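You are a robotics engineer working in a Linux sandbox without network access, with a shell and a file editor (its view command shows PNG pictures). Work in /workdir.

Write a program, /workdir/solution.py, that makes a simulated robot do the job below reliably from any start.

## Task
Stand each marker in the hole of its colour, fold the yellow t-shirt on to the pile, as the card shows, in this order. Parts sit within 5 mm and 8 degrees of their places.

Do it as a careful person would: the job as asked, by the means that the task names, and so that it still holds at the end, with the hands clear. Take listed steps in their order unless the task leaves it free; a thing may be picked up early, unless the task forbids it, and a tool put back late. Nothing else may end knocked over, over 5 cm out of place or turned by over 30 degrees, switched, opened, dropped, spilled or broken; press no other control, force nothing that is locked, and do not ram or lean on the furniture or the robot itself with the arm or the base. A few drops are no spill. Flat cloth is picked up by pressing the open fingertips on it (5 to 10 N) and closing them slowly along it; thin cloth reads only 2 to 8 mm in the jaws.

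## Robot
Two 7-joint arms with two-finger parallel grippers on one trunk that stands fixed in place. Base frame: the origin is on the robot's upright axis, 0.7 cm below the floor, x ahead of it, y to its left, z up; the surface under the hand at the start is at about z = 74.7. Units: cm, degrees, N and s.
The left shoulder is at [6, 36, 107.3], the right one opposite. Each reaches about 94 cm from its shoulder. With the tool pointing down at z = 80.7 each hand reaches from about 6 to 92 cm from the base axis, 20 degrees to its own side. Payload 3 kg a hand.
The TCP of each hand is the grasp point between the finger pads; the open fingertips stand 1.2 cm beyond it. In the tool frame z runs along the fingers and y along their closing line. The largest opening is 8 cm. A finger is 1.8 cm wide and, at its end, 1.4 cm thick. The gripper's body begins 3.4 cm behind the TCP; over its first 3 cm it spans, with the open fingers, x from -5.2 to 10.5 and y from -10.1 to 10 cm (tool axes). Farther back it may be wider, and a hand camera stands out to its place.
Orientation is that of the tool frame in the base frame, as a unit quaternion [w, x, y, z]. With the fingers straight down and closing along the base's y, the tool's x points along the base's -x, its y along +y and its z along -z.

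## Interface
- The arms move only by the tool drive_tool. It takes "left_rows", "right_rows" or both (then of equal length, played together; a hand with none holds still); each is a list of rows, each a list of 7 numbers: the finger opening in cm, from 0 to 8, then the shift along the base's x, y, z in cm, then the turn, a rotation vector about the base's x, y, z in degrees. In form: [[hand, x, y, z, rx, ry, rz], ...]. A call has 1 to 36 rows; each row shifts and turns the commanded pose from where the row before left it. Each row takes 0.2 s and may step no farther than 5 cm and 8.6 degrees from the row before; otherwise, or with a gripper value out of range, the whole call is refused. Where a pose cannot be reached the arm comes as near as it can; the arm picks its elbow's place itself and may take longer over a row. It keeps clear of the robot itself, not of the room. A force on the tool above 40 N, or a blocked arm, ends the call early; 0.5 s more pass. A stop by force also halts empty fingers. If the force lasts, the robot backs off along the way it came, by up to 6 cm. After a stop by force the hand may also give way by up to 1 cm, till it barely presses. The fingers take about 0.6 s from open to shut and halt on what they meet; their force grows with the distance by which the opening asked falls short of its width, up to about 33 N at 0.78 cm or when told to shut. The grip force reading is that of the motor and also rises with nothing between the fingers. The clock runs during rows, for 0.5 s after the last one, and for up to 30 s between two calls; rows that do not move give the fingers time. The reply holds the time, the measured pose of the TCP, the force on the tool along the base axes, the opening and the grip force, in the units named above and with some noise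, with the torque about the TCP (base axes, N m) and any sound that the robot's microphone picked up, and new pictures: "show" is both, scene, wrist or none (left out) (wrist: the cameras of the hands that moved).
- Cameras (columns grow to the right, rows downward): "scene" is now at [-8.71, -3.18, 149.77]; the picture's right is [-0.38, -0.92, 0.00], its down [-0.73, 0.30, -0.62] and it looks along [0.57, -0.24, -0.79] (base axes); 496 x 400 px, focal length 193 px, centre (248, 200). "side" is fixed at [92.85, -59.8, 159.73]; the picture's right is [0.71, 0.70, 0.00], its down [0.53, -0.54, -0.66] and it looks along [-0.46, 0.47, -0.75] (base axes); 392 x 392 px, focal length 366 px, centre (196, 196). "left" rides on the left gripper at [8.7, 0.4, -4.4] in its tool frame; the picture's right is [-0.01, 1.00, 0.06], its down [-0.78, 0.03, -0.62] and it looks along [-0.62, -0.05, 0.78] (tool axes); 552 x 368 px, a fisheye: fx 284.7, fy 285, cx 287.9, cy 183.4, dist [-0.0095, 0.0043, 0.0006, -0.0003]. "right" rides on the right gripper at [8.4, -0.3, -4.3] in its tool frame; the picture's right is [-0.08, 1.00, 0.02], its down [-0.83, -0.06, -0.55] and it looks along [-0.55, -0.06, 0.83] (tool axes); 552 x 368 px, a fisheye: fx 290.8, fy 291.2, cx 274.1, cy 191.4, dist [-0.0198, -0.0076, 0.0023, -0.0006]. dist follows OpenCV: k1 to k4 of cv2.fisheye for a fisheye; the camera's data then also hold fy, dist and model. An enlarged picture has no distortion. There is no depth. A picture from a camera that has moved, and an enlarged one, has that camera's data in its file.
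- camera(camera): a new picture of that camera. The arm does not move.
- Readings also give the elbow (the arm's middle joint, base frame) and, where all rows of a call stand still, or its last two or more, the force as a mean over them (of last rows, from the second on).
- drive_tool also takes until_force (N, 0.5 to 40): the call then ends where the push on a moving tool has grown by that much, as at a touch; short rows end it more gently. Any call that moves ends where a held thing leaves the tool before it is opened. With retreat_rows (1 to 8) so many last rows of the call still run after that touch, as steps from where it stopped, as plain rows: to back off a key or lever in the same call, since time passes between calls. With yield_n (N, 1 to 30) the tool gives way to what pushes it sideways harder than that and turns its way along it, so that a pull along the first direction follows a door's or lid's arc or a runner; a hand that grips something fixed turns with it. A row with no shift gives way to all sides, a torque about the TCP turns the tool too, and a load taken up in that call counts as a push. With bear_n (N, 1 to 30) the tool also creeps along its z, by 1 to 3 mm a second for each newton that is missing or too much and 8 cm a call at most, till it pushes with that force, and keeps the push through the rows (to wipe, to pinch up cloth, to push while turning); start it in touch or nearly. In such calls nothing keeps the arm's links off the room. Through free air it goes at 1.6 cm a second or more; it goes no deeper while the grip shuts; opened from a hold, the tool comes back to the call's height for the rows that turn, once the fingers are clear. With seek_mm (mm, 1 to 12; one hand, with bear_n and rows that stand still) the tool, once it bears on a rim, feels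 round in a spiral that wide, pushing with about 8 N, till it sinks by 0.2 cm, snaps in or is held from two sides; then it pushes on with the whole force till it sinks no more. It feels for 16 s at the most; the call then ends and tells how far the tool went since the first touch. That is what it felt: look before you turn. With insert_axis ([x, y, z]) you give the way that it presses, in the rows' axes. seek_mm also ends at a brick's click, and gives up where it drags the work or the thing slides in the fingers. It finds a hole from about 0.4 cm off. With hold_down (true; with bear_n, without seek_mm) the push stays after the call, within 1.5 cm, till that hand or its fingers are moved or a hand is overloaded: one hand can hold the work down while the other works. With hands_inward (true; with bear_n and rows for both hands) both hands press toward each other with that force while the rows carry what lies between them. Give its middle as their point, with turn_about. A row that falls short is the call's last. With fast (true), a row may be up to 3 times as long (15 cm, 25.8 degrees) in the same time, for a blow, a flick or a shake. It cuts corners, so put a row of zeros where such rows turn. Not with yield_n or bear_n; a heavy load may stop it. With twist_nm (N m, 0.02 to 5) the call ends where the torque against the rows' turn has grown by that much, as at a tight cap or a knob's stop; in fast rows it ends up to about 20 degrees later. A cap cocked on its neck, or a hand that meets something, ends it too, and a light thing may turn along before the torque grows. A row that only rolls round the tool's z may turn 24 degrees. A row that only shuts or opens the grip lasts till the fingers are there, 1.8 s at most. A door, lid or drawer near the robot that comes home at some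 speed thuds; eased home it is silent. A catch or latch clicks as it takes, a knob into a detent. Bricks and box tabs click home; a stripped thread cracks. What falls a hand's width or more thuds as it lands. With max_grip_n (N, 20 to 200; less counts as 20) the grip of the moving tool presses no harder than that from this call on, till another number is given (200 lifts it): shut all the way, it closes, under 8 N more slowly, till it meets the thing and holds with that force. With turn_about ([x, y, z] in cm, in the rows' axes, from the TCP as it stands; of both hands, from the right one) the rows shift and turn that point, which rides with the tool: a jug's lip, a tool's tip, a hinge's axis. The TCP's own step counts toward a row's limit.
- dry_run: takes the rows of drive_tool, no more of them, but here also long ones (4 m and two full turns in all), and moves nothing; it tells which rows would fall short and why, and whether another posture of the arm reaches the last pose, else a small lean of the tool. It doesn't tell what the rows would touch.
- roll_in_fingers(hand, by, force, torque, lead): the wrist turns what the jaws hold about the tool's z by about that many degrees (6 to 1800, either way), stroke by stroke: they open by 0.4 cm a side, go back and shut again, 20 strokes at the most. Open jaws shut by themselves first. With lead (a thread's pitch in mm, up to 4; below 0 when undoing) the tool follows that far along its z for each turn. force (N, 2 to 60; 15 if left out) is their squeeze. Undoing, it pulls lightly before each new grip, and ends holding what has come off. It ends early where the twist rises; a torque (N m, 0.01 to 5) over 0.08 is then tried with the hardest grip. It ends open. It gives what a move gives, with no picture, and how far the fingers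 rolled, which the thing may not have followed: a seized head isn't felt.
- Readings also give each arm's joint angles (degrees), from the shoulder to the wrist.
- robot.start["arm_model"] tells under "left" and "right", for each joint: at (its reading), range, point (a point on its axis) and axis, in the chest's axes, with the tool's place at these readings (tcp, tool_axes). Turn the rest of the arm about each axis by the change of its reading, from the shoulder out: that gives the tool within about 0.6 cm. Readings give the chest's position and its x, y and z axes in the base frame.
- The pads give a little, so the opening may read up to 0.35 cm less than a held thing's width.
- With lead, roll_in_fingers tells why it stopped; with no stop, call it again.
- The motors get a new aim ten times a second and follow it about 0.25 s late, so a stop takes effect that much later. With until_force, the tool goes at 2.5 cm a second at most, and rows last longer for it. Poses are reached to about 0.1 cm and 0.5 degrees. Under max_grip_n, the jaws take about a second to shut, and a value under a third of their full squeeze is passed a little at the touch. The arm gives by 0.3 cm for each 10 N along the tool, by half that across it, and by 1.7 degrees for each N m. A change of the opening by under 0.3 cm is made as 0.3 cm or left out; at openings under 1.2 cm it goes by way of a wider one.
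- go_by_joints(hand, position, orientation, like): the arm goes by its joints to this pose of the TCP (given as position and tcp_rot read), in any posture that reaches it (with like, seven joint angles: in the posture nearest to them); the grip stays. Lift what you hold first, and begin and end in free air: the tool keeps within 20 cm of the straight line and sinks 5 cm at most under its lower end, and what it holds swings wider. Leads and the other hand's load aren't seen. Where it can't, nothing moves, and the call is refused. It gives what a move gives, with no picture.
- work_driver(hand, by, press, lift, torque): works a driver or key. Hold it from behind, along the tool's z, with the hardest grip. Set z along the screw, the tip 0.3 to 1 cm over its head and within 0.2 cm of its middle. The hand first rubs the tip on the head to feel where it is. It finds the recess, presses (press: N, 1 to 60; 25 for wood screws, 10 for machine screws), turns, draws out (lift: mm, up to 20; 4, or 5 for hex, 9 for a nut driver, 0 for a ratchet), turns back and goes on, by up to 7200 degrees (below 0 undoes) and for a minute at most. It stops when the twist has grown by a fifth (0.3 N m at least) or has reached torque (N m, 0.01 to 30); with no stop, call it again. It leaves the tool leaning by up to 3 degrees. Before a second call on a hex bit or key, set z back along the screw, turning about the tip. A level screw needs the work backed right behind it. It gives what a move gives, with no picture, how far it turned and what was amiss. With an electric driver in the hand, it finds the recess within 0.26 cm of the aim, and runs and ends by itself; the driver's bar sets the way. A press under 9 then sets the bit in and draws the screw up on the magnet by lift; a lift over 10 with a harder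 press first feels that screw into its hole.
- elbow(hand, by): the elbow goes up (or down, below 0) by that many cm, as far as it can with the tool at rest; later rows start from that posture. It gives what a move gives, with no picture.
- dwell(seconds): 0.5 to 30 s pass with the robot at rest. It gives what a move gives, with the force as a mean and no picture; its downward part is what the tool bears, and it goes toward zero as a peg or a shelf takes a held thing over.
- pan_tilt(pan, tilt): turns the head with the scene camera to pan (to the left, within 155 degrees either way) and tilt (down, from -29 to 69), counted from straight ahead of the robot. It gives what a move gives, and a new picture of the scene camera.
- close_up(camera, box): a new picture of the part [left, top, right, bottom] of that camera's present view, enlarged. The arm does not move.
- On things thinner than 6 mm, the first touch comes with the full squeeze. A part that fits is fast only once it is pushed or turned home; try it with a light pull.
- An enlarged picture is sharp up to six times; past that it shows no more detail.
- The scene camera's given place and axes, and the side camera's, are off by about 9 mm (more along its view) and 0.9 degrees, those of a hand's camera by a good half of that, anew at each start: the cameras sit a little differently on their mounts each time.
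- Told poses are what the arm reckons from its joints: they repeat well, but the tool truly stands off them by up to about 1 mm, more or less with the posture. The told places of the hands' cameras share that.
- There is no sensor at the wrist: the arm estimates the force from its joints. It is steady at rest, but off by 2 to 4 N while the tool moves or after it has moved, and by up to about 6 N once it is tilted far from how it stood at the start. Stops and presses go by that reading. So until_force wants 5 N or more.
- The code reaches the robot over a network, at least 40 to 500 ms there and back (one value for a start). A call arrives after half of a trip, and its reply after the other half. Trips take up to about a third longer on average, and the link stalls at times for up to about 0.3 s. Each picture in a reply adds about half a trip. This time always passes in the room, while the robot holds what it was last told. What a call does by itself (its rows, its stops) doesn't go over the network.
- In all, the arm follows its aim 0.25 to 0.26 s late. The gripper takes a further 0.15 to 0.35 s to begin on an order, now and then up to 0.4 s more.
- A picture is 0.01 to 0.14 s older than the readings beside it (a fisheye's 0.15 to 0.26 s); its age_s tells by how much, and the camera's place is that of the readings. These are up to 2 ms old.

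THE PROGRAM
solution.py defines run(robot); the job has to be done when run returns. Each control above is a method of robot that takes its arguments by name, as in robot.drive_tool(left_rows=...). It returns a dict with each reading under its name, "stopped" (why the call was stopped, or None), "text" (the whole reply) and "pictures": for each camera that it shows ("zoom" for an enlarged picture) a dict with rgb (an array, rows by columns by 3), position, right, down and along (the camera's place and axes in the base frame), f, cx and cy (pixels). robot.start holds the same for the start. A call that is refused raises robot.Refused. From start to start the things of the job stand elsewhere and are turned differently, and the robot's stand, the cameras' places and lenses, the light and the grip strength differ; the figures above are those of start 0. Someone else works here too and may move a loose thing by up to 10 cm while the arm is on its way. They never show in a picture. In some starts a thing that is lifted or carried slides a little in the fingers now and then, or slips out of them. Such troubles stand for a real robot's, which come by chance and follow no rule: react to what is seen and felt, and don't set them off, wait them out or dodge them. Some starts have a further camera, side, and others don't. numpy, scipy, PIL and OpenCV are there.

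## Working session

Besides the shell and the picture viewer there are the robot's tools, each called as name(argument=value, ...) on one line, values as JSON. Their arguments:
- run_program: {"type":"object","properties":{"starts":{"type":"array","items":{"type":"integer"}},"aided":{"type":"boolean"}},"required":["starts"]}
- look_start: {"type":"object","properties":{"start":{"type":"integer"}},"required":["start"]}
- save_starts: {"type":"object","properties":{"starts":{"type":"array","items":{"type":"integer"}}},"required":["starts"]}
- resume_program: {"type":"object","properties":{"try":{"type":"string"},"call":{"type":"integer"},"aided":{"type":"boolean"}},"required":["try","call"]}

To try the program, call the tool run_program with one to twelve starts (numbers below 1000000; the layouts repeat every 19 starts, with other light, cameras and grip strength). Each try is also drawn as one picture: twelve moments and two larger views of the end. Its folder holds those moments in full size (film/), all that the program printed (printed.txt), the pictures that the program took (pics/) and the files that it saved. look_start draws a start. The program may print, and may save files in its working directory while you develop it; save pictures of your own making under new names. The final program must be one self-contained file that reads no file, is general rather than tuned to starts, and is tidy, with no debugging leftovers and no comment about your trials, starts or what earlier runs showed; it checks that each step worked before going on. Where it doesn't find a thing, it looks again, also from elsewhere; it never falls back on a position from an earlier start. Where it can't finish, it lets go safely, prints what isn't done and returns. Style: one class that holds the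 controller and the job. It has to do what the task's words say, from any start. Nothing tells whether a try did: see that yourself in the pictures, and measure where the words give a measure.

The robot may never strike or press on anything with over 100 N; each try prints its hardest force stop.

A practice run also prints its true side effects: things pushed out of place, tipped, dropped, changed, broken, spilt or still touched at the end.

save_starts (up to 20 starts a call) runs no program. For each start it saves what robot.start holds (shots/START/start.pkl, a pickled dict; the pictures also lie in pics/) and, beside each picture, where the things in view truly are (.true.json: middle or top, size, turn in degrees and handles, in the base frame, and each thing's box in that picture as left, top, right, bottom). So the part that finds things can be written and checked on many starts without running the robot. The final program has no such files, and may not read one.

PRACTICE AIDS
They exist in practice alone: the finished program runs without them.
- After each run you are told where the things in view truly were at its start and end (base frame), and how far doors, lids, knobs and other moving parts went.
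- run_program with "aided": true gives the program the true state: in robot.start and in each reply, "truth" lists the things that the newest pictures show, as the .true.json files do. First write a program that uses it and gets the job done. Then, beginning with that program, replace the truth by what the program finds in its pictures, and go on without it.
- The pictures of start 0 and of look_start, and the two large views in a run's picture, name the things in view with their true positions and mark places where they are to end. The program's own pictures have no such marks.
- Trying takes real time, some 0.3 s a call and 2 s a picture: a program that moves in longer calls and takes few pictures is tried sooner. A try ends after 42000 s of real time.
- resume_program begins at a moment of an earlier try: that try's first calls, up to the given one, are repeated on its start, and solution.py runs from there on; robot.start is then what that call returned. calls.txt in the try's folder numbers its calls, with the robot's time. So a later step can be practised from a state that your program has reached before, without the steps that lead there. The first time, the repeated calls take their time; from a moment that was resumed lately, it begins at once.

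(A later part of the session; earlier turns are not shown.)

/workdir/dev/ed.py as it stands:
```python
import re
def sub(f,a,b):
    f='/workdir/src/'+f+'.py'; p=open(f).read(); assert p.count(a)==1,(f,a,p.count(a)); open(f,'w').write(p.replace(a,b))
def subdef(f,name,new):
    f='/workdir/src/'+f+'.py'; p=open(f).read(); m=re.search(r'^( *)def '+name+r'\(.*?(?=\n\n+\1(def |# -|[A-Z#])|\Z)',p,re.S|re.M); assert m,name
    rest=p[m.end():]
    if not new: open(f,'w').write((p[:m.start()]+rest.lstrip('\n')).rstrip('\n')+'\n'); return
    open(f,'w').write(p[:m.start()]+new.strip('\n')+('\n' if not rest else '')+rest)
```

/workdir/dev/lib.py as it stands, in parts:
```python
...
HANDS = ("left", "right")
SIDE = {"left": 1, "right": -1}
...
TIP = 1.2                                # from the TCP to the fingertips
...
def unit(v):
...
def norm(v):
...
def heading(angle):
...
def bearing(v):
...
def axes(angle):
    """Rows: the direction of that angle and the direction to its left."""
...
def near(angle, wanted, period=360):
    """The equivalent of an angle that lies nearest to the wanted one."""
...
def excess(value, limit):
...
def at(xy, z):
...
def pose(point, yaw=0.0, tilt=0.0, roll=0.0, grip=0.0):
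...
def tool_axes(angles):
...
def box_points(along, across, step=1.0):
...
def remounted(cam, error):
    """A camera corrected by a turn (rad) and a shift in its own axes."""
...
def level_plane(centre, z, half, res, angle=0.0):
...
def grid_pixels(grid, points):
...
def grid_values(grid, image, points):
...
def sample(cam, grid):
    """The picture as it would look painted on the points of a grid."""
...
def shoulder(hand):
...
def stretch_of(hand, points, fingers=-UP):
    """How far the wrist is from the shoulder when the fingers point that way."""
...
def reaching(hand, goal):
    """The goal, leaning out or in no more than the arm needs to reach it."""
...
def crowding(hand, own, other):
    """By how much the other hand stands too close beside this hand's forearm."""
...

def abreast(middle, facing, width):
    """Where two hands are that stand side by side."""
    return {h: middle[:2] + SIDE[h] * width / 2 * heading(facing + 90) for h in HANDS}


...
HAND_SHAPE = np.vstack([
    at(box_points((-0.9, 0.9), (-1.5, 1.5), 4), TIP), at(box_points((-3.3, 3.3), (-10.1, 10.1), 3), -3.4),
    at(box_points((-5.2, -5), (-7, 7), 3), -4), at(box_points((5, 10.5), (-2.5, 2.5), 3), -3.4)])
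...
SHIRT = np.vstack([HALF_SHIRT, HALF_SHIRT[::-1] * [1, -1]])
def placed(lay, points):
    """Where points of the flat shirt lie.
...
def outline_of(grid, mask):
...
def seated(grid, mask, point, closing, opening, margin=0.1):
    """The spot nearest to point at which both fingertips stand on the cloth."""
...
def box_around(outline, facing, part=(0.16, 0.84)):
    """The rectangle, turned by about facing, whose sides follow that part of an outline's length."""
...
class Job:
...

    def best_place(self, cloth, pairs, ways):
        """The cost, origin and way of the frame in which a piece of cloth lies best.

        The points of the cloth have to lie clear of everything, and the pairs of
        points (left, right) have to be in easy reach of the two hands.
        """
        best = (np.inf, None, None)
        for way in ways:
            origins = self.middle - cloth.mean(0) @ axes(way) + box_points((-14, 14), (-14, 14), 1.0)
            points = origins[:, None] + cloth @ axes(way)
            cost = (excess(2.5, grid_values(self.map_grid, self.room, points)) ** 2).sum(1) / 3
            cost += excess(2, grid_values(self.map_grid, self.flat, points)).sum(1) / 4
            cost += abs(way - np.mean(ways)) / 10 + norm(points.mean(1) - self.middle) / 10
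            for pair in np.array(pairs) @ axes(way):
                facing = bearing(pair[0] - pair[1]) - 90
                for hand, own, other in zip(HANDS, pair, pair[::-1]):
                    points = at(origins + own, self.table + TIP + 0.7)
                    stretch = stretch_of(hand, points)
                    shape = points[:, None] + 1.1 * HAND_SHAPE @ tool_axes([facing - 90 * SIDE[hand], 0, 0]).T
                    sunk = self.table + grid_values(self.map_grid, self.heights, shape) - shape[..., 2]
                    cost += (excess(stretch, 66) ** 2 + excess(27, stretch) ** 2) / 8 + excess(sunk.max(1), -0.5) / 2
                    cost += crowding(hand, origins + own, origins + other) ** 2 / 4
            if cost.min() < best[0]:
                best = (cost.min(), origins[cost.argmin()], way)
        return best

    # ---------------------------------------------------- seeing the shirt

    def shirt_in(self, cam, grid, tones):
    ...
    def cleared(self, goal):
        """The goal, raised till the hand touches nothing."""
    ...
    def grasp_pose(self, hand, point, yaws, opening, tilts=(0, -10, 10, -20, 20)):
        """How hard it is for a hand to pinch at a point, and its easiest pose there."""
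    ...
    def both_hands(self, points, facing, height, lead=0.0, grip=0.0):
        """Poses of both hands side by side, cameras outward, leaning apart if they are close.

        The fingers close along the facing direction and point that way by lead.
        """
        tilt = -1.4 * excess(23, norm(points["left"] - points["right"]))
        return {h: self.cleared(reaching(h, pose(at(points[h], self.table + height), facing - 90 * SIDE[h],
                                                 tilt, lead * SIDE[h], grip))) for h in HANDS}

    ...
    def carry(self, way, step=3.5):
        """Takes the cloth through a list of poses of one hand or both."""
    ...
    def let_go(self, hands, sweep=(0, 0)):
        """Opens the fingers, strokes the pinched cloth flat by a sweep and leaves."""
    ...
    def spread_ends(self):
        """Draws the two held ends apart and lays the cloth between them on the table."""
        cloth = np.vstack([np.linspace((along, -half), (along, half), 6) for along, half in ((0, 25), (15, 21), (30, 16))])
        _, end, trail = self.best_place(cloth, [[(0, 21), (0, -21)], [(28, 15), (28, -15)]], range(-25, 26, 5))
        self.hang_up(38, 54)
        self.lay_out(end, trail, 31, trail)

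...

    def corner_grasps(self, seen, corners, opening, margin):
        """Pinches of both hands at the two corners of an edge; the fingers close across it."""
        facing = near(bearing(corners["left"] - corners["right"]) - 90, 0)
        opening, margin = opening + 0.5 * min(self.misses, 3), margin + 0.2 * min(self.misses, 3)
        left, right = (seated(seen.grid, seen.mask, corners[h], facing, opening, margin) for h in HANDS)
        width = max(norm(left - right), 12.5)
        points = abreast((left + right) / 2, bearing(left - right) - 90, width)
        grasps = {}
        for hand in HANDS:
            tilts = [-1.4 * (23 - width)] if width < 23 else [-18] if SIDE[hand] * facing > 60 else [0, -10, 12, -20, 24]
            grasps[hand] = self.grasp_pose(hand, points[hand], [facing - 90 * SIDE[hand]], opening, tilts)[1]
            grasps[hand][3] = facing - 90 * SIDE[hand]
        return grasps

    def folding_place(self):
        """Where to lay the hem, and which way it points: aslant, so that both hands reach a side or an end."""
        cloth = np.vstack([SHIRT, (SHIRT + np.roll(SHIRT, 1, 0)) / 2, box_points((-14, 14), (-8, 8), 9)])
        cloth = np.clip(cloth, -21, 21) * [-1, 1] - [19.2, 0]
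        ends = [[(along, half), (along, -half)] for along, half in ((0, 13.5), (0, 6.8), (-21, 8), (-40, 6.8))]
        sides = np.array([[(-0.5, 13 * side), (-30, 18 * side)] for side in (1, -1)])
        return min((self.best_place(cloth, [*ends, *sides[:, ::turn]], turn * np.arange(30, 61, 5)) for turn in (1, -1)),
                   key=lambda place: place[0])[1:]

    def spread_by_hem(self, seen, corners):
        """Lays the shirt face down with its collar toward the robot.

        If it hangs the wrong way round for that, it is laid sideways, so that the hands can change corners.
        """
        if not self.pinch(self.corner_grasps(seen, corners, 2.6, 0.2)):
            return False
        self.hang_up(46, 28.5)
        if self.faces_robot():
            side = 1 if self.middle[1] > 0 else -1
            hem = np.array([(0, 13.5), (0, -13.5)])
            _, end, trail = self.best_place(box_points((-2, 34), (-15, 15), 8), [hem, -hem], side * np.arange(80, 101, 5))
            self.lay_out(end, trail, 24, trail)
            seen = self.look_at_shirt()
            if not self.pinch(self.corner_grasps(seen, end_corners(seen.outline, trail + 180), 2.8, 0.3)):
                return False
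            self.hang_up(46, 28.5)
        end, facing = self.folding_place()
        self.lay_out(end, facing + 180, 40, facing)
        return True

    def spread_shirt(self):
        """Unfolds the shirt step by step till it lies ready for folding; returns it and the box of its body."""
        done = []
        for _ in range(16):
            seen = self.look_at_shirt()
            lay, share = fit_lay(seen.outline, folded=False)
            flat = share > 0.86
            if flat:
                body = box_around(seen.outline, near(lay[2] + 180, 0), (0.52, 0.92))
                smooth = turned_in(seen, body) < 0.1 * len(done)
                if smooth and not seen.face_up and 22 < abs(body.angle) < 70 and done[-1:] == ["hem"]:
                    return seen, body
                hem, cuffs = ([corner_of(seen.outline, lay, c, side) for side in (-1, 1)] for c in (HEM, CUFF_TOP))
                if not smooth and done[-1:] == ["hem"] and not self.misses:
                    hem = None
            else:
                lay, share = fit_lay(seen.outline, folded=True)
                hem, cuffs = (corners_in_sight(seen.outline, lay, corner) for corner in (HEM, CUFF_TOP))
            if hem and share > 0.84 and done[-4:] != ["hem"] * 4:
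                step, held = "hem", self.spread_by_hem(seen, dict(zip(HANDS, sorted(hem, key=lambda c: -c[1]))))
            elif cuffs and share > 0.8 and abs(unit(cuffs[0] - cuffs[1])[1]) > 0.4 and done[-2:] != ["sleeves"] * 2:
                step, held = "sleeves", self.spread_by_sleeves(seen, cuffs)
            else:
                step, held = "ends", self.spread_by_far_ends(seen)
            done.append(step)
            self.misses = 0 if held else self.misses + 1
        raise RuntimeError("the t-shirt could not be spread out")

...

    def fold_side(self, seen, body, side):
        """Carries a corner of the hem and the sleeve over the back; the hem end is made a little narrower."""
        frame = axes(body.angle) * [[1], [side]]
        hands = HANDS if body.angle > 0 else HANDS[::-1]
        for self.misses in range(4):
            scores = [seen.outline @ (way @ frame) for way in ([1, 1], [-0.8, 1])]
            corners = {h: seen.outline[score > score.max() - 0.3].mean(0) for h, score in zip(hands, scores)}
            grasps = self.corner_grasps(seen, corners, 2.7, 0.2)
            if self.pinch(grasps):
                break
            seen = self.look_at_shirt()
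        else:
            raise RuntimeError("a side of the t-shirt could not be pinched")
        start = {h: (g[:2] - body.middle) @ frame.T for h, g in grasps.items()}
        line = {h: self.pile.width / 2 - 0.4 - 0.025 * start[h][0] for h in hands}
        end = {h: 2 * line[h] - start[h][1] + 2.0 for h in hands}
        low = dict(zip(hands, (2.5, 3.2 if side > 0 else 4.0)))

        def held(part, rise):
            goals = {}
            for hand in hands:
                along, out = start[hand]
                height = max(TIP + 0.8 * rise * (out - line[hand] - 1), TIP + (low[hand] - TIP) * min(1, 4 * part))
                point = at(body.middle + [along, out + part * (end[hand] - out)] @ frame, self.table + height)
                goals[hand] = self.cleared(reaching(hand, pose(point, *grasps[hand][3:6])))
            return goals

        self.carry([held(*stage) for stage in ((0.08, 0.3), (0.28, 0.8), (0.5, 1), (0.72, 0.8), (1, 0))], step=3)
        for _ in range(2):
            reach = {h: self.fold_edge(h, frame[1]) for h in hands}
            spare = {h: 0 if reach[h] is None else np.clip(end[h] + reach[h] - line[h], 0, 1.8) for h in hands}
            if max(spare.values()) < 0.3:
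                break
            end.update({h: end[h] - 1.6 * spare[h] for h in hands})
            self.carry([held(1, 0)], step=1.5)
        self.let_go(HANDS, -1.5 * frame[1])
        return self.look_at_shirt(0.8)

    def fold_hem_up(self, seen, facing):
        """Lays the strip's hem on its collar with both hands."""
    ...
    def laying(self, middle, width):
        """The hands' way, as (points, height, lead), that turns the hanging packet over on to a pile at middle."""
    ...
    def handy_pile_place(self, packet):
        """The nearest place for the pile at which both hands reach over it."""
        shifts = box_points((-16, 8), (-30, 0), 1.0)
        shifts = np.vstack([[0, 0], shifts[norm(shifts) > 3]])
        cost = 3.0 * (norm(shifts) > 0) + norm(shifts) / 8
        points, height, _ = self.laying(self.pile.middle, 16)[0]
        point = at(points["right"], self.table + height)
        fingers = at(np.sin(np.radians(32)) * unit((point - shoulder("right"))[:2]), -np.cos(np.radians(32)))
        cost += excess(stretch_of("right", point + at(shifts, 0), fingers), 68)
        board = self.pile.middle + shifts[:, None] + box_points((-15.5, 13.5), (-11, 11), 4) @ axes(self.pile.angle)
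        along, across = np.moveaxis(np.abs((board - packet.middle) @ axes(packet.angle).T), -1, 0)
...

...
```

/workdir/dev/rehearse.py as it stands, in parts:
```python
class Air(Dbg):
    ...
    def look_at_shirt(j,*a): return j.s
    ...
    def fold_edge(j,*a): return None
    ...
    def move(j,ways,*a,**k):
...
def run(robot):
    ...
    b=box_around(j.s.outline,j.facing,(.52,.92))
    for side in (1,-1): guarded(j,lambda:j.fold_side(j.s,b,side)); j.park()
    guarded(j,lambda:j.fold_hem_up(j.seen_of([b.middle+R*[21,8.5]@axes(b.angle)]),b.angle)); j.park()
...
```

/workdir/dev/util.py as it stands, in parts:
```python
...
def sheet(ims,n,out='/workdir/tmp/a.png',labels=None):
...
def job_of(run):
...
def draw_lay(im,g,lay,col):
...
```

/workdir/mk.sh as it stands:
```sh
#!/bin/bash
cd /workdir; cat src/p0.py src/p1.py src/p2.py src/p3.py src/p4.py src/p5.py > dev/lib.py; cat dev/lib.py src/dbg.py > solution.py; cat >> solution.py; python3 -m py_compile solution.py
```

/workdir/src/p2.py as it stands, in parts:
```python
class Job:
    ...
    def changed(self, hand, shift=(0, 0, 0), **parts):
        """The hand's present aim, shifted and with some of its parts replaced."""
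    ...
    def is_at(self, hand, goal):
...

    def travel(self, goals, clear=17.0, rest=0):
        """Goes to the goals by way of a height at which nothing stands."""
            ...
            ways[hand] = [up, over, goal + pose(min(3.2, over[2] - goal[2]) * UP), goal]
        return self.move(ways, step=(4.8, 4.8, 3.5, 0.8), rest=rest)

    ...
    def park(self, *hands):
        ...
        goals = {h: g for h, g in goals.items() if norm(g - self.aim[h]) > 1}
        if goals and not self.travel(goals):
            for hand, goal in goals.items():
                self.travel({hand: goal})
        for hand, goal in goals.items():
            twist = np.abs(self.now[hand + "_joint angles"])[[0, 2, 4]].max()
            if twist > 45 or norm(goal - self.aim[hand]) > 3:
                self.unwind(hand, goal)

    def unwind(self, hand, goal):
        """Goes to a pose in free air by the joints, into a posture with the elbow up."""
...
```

```bash
cd /workdir/dev && cat > e1.py <<'E'
from ed import *
subdef('p4','best_place','''
    def best_place(self, cloth, pairs, ways):
        """The origin and the way of the frame in which a piece of cloth lies best.

        The points of the cloth have to lie clear of everything, and the pairs of
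        points (left, right) have to be in easy reach of the two hands.
        """
        best = (np.inf, None, None)
        for way in ways:
            origins = self.middle - cloth.mean(0) @ axes(way) + box_points((-14, 14), (-14, 14), 1.0)
            points = origins[:, None] + cloth @ axes(way)
            cost = (excess(2.5, grid_values(self.map_grid, self.room, points)) ** 2).sum(1) / 3
            cost += excess(2, grid_values(self.map_grid, self.flat, points)).sum(1) / 4
            cost += abs(way - np.mean(ways)) / 10 + norm(points.mean(1) - self.middle) / 10
            for pair in np.array(pairs) @ axes(way):
                facing, tilt = bearing(pair[0] - pair[1]) - 90, lean_apart(norm(pair[0] - pair[1]))
                for hand, own, other in zip(HANDS, pair, pair[::-1]):
                    points = at(origins + own, self.table + TIP + 0.7)
                    stretch = stretch_of(hand, points)
                    shape = points[:, None] + 1.1 * HAND_SHAPE @ tool_axes([facing - 90 * SIDE[hand], tilt, 0]).T
                    sunk = self.table + grid_values(self.map_grid, self.heights, shape) - shape[..., 2]
                    cost += (excess(stretch, 68 - 0.3 * tilt) ** 2 + excess(27, stretch) ** 2) / 10
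                    cost += np.clip(sunk.max(1) + 0.5, 0, 2) * (3 if tilt else 1)
                    cost += crowding(hand, origins + own, origins + other) ** 2 / 4
            if cost.min() < best[0]:
                best = (cost.min(), origins[cost.argmin()], way)
        return best[1:]
''')
sub('p1','''def abreast(middle''','''def lean_apart(width):
    """The tilt that keeps two hands clear of each other when their fingers are that far apart."""
    return -1.4 * excess(23, width)


def abreast(middle''')
sub('p4','tilt = -1.4 * excess(23, norm(points["left"] - points["right"]))','tilt = lean_apart(norm(points["left"] - points["right"]))')
sub('p4','_, end, trail = self.best_place(cloth,','end, trail = self.best_place(cloth,')
sub('p4','_, end, trail = self.best_place(box','end, trail = self.best_place(box')
subdef('p4','folding_place','''
    def folding_place(self):
        """Where to lay the hem, and which way it points: aslant, so that both hands reach a side or an end."""
        cloth = np.vstack([SHIRT, (SHIRT + np.roll(SHIRT, 1, 0)) / 2, box_points((-14, 14), (-8, 8), 9)])
        cloth = np.clip(cloth, -21, 21) * [-1, 1] - [19.2, 0]
        ends = [[(along, half), (along, -half)] for along, half in ((0, 13.5), (0, 6.8), (-21, 8), (-40, 6.8))]
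        sides = [[(-0.5, 13 * side), (-30, 18 * side)] for side in (1, -1)]
        return self.best_place(cloth, ends + sides, range(30, 61, 5))
''')
subdef('p4','corner_grasps','''
    def corner_grasps(self, seen, corners, opening, margin, turns=(0,)):
        """Pinches of both hands at the two corners of an edge.

        The fingers close across the edge, or as nearly so as the turns and the room allow.
        """
        facing = near(bearing(corners["left"] - corners["right"]) - 90, 0)
        opening, margin = opening + 0.5 * min(self.misses, 3), margin + 0.2 * min(self.misses, 3)
        left, right = (seated(seen.grid, seen.mask, corners[h], facing, opening, margin) for h in HANDS)
        width = max(norm(left - right), 12.5)
        points = abreast((left + right) / 2, bearing(left - right) - 90, width)
        grasps = {}
        for hand in HANDS:
            yaw = facing - 90 * SIDE[hand]
            tilts = [0, -10, 12, -20, 24, -28]
            if width < 23:
                tilts = [lean_apart(width), -20, -28]
            elif SIDE[hand] * facing > 60:
                tilts = [-18, -28]
            grasps[hand] = self.grasp_pose(hand, points[hand], yaw + np.array(turns), opening, tilts)[1]
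            grasps[hand][3] = near(grasps[hand][3], yaw)
        return grasps
''')
sub('p4','22 < abs(body.angle) < 70','20 < body.angle < 70')
sub('p2','''    def travel(self, goals, clear=17.0, rest=0):''','''    def travel(self, goals, clear=17.0, **options):''')
sub('p2','step=(4.8, 4.8, 3.5, 0.8), rest=rest)','step=(4.8, 4.8, 3.5, 0.8), **options)')
sub('p2','''        if goals and not self.travel(goals):
            for hand, goal in goals.items():
                self.travel({hand: goal})
        for hand, goal in goals.items():
            twist = np.abs(self.now[hand + "_joint angles"])[[0, 2, 4]].max()
            if twist > 45 or norm(goal - self.aim[hand]) > 3:
                self.unwind(hand, goal)''','''        if goals:
            self.travel(goals, skips=0)
        for hand, goal in goals.items():
            twist = np.abs(self.now[hand + "_joint angles"])[[0, 2, 4]].max()
            if self.aim[hand][2] < self.table + 16:
                self.move({hand: reaching(hand, self.changed(hand, z=self.table + 20))})
            if (twist > 45 or not self.is_at(hand, goal)) and not self.unwind(hand, goal):
                self.travel({hand: goal})''')
subdef('p5','fold_side','''
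    def fold_side(self, seen, body, side):
        """Carries a corner of the hem and the sleeve over the back; the hem end is made a little narrower."""
        frame = axes(body.angle) * [[1], [side]]
        for self.misses in range(4):
            scores = [seen.outline @ (way @ frame) for way in ([1, 1], [-0.8, 1])]
            corners = {h: seen.outline[score > score.max() - 0.3].mean(0) for h, score in zip(HANDS, scores)}
            grasps = self.corner_grasps(seen, corners, 2.7, 0.2, (0, -20, 20, -40, 40, -65, 65, -90, 90))
            if self.pinch(grasps):
                break
            seen = self.look_at_shirt()
        else:
            raise RuntimeError("a side of the t-shirt could not be pinched")
        start = {h: (g[:2] - body.middle) @ frame.T for h, g in grasps.items()}
        line = {h: self.pile.width / 2 - 0.4 - 0.025 * start[h][0] for h in HANDS}
        end = {h: 2 * line[h] - start[h][1] + 2.0 for h in HANDS}
        low = {"left": 2.5, "right": 3.2 if side > 0 else 4.0}

        def held(part, rise):
            goals = {}
            for hand, (along, out) in start.items():
                height = max(TIP + 0.8 * rise * (out - line[hand] - 1), TIP + (low[hand] - TIP) * min(1, 4 * part))
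                point = at(body.middle + [along, out + part * (end[hand] - out)] @ frame, self.table + height)
                yaw, tilt = grasps[hand][3:5]
                goals[hand] = self.cleared(reaching(hand, pose(point, yaw, min(tilt, tilt * excess(1, 2 * part)))))
            return goals

        self.carry([held(*stage) for stage in ((0.08, 0.3), (0.28, 0.8), (0.5, 1), (0.72, 0.8), (1, 0))], step=3)
        for _ in range(2):
            reach = {h: self.fold_edge(h, frame[1]) for h in HANDS}
            spare = {h: 0 if reach[h] is None else np.clip(end[h] + reach[h] - line[h], 0, 1.8) for h in HANDS}
            if max(spare.values()) < 0.3:
                break
            end.update({h: end[h] - 1.6 * spare[h] for h in HANDS})
            self.carry([held(1, 0)], step=1.5)
        self.let_go(HANDS, -1.5 * frame[1])
        return self.look_at_shirt(0.8)
''')
sub('p5','''        points, height, _ = self.laying(self.pile.middle, 16)[0]
        point = at(points["right"], self.table + height)
        fingers = at(np.sin(np.radians(32)) * unit((point - shoulder("right"))[:2]), -np.cos(np.radians(32)))
        cost += excess(stretch_of("right", point + at(shifts, 0), fingers), 68)
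''','''        for points, height, _ in self.laying(self.pile.middle, 16):
            point = at(points["right"], self.table + height)
            fingers = at(np.sin(np.radians(36)) * unit((point - shoulder("right"))[:2]), -np.cos(np.radians(36)))
            cost += 2 * excess(stretch_of("right", point + at(shifts, 0), fingers), 69)
''')
sub('p5','box_points((-16, 8), (-30, 0), 1.0)','box_points((-20, 8), (-30, 0), 1.0)')
E
python3 e1.py && cat > t6.py <<'E'
from util import *; from lib import *; import lib
np.set_printoptions(precision=1,suppress=True,linewidth=200)
ims=[];L=[]
R=np.array([[1,1],[1,-1],[-1,-1],[-1,1.]])
def seen_of(j,polys):
    g=level_plane(j.middle,j.table,(38,38),.2); m=np.zeros(g.shape[:2],np.uint8)
    for p in polys: cv2.fillPoly(m,[grid_pixels(g,p).round().astype(np.int32)],1)
    m=m>0; return SimpleNamespace(grid=g,mask=m,outline=outline_of(g,m),middle=g[m].mean(0)[:2],area=m.sum()*.04,face_up=False)
for r in sorted(glob.glob('../runs/021*')):
    j=job_of(r); g=j.map_grid; im=sample(remounted(j.head,j.mount['scene']),g); im[...,0]=np.maximum(im[...,0],np.clip(j.heights*40,0,255)); j.misses=0
    e,f=j.folding_place(); lay=np.array([*(e-19.2*heading(f)),f+180,1,0,99]); draw_lay(im,g,lay,(0,0,255)); print(r[-7:],e,f,end=' ')
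    def pinch(gr):
        for h,p in gr.items():
            print(f"{h[0]}[y{p[3]:.0f} t{p[4]:.0f} dz{p[2]-j.table-TIP:.1f} s{stretch_of(h,p[:3],tool_axes(p[3:6])[:,2]):.0f}]",end='')
            for q in grid_pixels(g,p[:3]+HAND_SHAPE@tool_axes(p[3:6]).T).round().astype(int): im[q[1]%im.shape[0],q[0]]=(0,255,0) if h=='left' else (0,255,255)
        print(' ',end=''); raise StopIteration
    j.pinch=pinch
    def T(f):
        try: f()
        except StopIteration: pass
    s=seen_of(j,[placed(lay,np.clip(SHIRT,-21,[21,float(sys.argv[1])]).clip([-22,-float(sys.argv[1])]))]); b=box_around(s.outline,f,(.52,.92))
    for side in (1,-1): T(lambda:j.fold_side(s,b,side))
    T(lambda:j.fold_hem_up(seen_of(j,[b.middle+R*[21,8.5]@axes(b.angle)]),b.angle))
    s=seen_of(j,[b.middle+(R*[11,9]-[12,0])@axes(b.angle)]); print('pile',j.handy_pile_place(box_around(s.outline,b.angle))-j.pile.middle)
    ims.append(im[:,:270]); L.append(r[-7:])
sheet(ims,6,labels=L)
E
cd .. && ./mk.sh < dev/rehearse.py && cd dev && python3 t6.py 20
```

```text
_start0 [58.5  5.5] 55 l[y-130 t0 dz0.3 s41]r[y50 t12 dz0.5 s32] l[y-139 t12 dz0.5 s65]r[y61 t0 dz0.9 s43] l[y-34 t-13 dz0.7 s42]r[y146 t-13 dz0.5 s62] pile [0. 0.]
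_start1 [62.5 -1.6] 45 l[y-138 t0 dz0.5 s48]r[y42 t12 dz0.5 s31] l[y-150 t24 dz0.6 s70]r[y50 t0 dz0.9 s40] l[y-45 t-12 dz2.3 s49]r[y135 t-12 dz0.5 s61] pile [0. 0.]
start11 [59.7 -3.5] 45 l[y-138 t0 dz0.3 s46]r[y42 t24 dz0.6 s32] l[y-150 t24 dz0.6 s69]r[y50 t0 dz0.3 s37] l[y-45 t-12 dz0.8 s48]r[y135 t-12 dz0.5 s57] pile [0. 0.]
start12 [68.4 -2.1] 35 l[y-151 t0 dz0.3 s54]r[y29 t-18 dz0.5 s31] l[y-180 t24 dz0.6 s72]r[y20 t-10 dz0.4 s38] l[y-56 t-13 dz2.4 s55]r[y124 t-13 dz0.5 s64] pile [0. 0.]
start16 [67.3 21.1] 30 l[y-154 t0 dz0.3 s48]r[y26 t-18 dz0.5 s51] l[y-147 t0 dz0.3 s65]r[y33 t0 dz0.9 s44] l[y-61 t-13 dz0.5 s48]r[y119 t-13 dz0.5 s73] pile [ -9.4 -10.6]
_start2 [62.3  9.9] 30 l[y-157 t0 dz0.3 s45]r[y23 t-18 dz0.5 s41] l[y-146 t0 dz0.3 s65]r[y34 t0 dz0.9 s35] l[y-61 t-13 dz0.5 s45]r[y119 t-13 dz0.5 s63] pile [0. 0.]
_start3 [60.7 10.6] 60 l[y-123 t0 dz0.3 s40]r[y57 t0 dz0.3 s32] l[y-117 t0 dz0.3 s65]r[y43 t0 dz0.9 s47] l[y-29 t-13 dz0.8 s42]r[y151 t-13 dz0.5 s68] pile [0. 0.]
_start4 [62.7 11.2] 45 l[y-141 t0 dz0.3 s43]r[y39 t0 dz0.3 s38] l[y-149 t24 dz0.6 s63]r[y51 t0 dz0.3 s43] l[y-45 t-12 dz0.5 s44]r[y135 t-12 dz0.5 s67] pile [0. 0.]
_start5 [60.6 24.1] 35 l[y-149 t0 dz0.3 s40]r[y31 t0 dz0.3 s52] l[y-140 t0 dz0.3 s59]r[y40 t0 dz0.3 s43] l[y-55 t-12 dz0.5 s40]r[y125 t-12 dz0.5 s71] pile [ -9.4 -17.4]
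_start6 [70.4 16.7] 30 l[y-155 t0 dz0.3 s51]r[y25 t-18 dz0.5 s48] l[y-147 t0 dz0.3 s70]r[y33 t0 dz0.9 s44] l[y-60 t-13 dz0.5 s51]r[y120 t-13 dz0.5 s73] pile [-13.2 -19.4]
_start7 [61.4 17. ] 40 l[y-145 t0 dz0.3 s41]r[y35 t0 dz0.3 s45] l[y-138 t0 dz0.3 s62]r[y42 t0 dz0.3 s39] l[y-51 t-12 dz0.5 s41]r[y129 t-12 dz0.5 s68] pile [-3.6 -3.9]
_start8 [63.6  7.1] 50 l[y-136 t0 dz0.3 s44]r[y44 t0 dz0.3 s34] l[y-124 t12 dz1.0 s69]r[y56 t0 dz0.9 s45] l[y-39 t-12 dz0.5 s46]r[y141 t-12 dz0.5 s66] pile [0. 0.]
```

View /workdir/tmp/a.png

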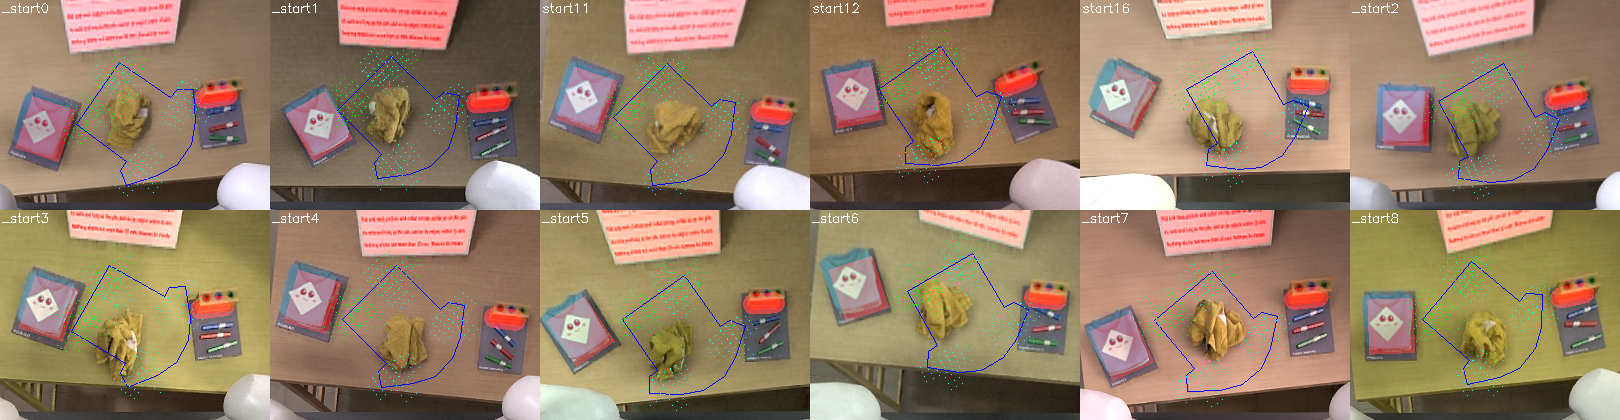

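```bash
cd /workdir/dev && cat > e2.py <<'E'
from ed import *
sub('p4','''                    stretch = stretch_of(hand, points)
                    shape = points[:, None] + 1.1 * HAND_SHAPE @ tool_axes([facing - 90 * SIDE[hand], tilt, 0]).T
''','''                    tool = tool_axes([facing - 90 * SIDE[hand], tilt, 0])
                    stretch = stretch_of(hand, points, tool[:, 2])
                    shape = points[:, None] + 1.1 * HAND_SHAPE @ tool.T
''')
sub('p4','''(excess(stretch, 68 - 0.3 * tilt) ** 2 + excess(27, stretch) ** 2) / 10
                    cost += np.clip(sunk.max(1) + 0.5, 0, 2) * (3 if tilt else 1)''','''excess(stretch, 67) ** 2 / (3 if tilt else 8) + excess(27, stretch) ** 2 / 8
                    cost += np.clip(sunk.max(1) + 0.5, 0, 2)''')
subdef('p4','corner_grasps','''
    def corner_grasps(self, seen, corners, opening, margin, turns=(0,)):
        """Pinches of both hands at the two corners of an edge.

        The fingers close across the edge, or as nearly so as the turns and the room allow.
        """
        facing = near(bearing(corners["left"] - corners["right"]) - 90, 0)
        opening, margin = opening + 0.5 * min(self.misses, 3), margin + 0.2 * min(self.misses, 3)
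        left, right = (seated(seen.grid, seen.mask, corners[h], facing, opening, margin) for h in HANDS)
        width = max(norm(left - right), 12.5)
        points = abreast((left + right) / 2, bearing(left - right) - 90, width)
        if width < 23:
            choices = [{h: [lean_apart(width) + SIDE[h] * sway] for h in HANDS} for sway in (0, 5, -5, 10, -10)]
        else:
            choices = [{h: [-18] if SIDE[h] * facing > 60 else [0, -10, 12, -20, 24] for h in HANDS}]
        yaws = {h: facing - 90 * SIDE[h] + np.array(turns) for h in HANDS}
        best = min(({h: self.grasp_pose(h, points[h], yaws[h], opening, tilts[h]) for h in HANDS} for tilts in choices),
                   key=lambda pair: round(pair["left"][0] + pair["right"][0], 3))
        return {h: pose(g[:3], near(g[3], yaws[h][0]), *g[4:]) for h, (_, g) in best.items()}
''')
E
python3 e2.py; cd .. && ./mk.sh < dev/rehearse.py && cd dev && python3 t6.py 20
```

```text
_start0 [58.5  5.5] 55 l[y-130 t0 dz0.3 s41]r[y50 t12 dz0.5 s32] l[y-139 t12 dz0.5 s65]r[y61 t0 dz0.9 s43] l[y-34 t-13 dz0.7 s42]r[y146 t-13 dz0.5 s62] pile [0. 0.]
_start1 [62.5 -1.6] 45 l[y-138 t0 dz0.5 s48]r[y42 t12 dz0.5 s31] l[y-150 t24 dz0.6 s70]r[y50 t0 dz0.9 s40] l[y-45 t-2 dz0.4 s52]r[y135 t-22 dz0.6 s63] pile [0. 0.]
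start11 [59.7 -3.5] 45 l[y-138 t0 dz0.3 s46]r[y42 t24 dz0.6 s32] l[y-150 t24 dz0.6 s69]r[y50 t0 dz0.3 s37] l[y-45 t-12 dz0.8 s48]r[y135 t-12 dz0.5 s57] pile [0. 0.]
start12 [68.4 -2.1] 35 l[y-151 t0 dz0.3 s54]r[y29 t-18 dz0.5 s31] l[y-180 t24 dz0.6 s72]r[y20 t-10 dz0.4 s38] l[y-56 t-3 dz0.5 s58]r[y124 t-23 dz0.6 s65] pile [0. 0.]
start16 [66.4 18.2] 30 l[y-154 t0 dz0.3 s47]r[y26 t-18 dz0.5 s47] l[y-144 t0 dz0.3 s65]r[y36 t0 dz0.9 s43] l[y-61 t-8 dz0.4 s48]r[y119 t-18 dz0.5 s70] pile [ -9.4 -10.6]
_start2 [62.3 11.8] 30 l[y-156 t0 dz0.3 s44]r[y24 t-18 dz0.5 s42] l[y-144 t0 dz0.3 s64]r[y36 t0 dz0.9 s37] l[y-60 t-2 dz0.3 s47]r[y120 t-22 dz0.6 s64] pile [0. 0.]
_start3 [61.4  9.5] 55 l[y-130 t0 dz0.3 s42]r[y50 t0 dz0.3 s33] l[y-119 t0 dz0.3 s67]r[y41 t0 dz0.9 s47] l[y-35 t-12 dz0.8 s43]r[y145 t-12 dz0.5 s67] pile [0. 0.]
_start4 [62.7  9.2] 45 l[y-140 t0 dz0.3 s43]r[y40 t0 dz0.3 s37] l[y-152 t24 dz0.6 s64]r[y48 t0 dz0.3 s40] l[y-45 t-12 dz0.5 s45]r[y135 t-12 dz0.5 s66] pile [0. 0.]
_start5 [61.7 19.5] 30 l[y-154 t0 dz0.3 s43]r[y26 t-18 dz0.5 s48] l[y-147 t0 dz0.3 s61]r[y33 t0 dz0.8 s39] l[y-61 t-13 dz0.5 s43]r[y119 t-13 dz0.5 s67] pile [ -8.4 -18.4]
_start6 [69.4 14.8] 30 l[y-154 t0 dz0.3 s51]r[y26 t-18 dz0.5 s45] l[y-147 t0 dz0.3 s69]r[y33 t0 dz0.9 s42] l[y-60 t-12 dz0.5 s51]r[y120 t-12 dz0.5 s71] pile [-12.3 -20.3]
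_start7 [61.4 15.1] 40 l[y-146 t0 dz0.3 s41]r[y34 t0 dz0.3 s43] l[y-134 t0 dz0.3 s63]r[y46 t0 dz0.3 s41] l[y-51 t-12 dz0.5 s42]r[y129 t-12 dz0.5 s67] pile [-3.6 -3.9]
_start8 [63.6  7.1] 50 l[y-136 t0 dz0.3 s44]r[y44 t0 dz0.3 s34] l[y-124 t12 dz1.0 s69]r[y56 t0 dz0.9 s45] l[y-39 t-12 dz0.5 s46]r[y141 t-12 dz0.5 s66] pile [0. 0.]
```

View /workdir/tmp/a.png

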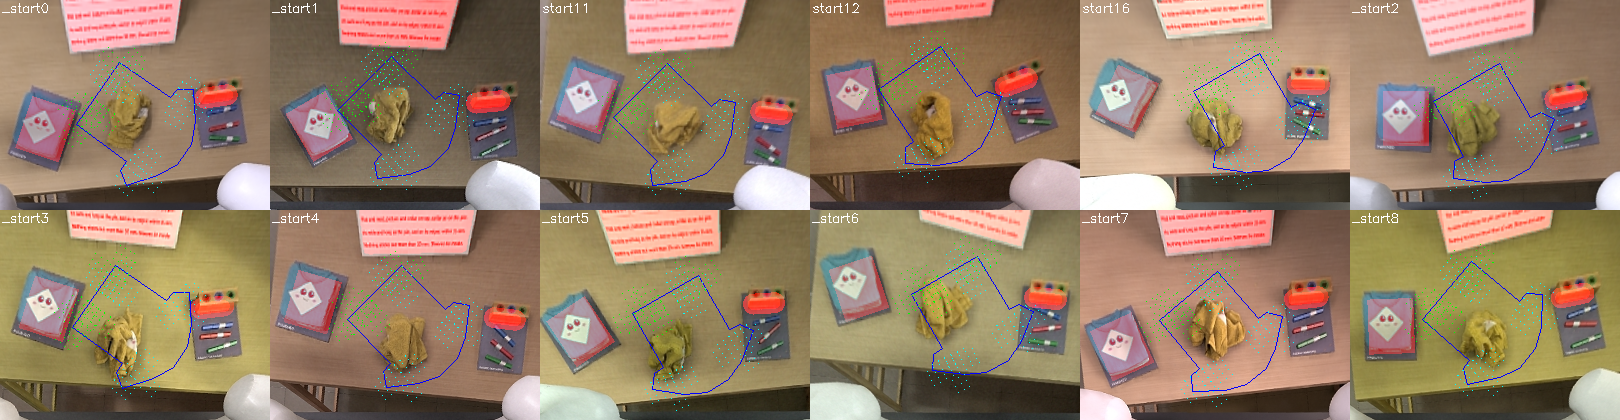

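```bash
cd /workdir && python3 dev/fake.py 1 16 2>&1 | tail -5
```

```text
ok 1
ok 16
```

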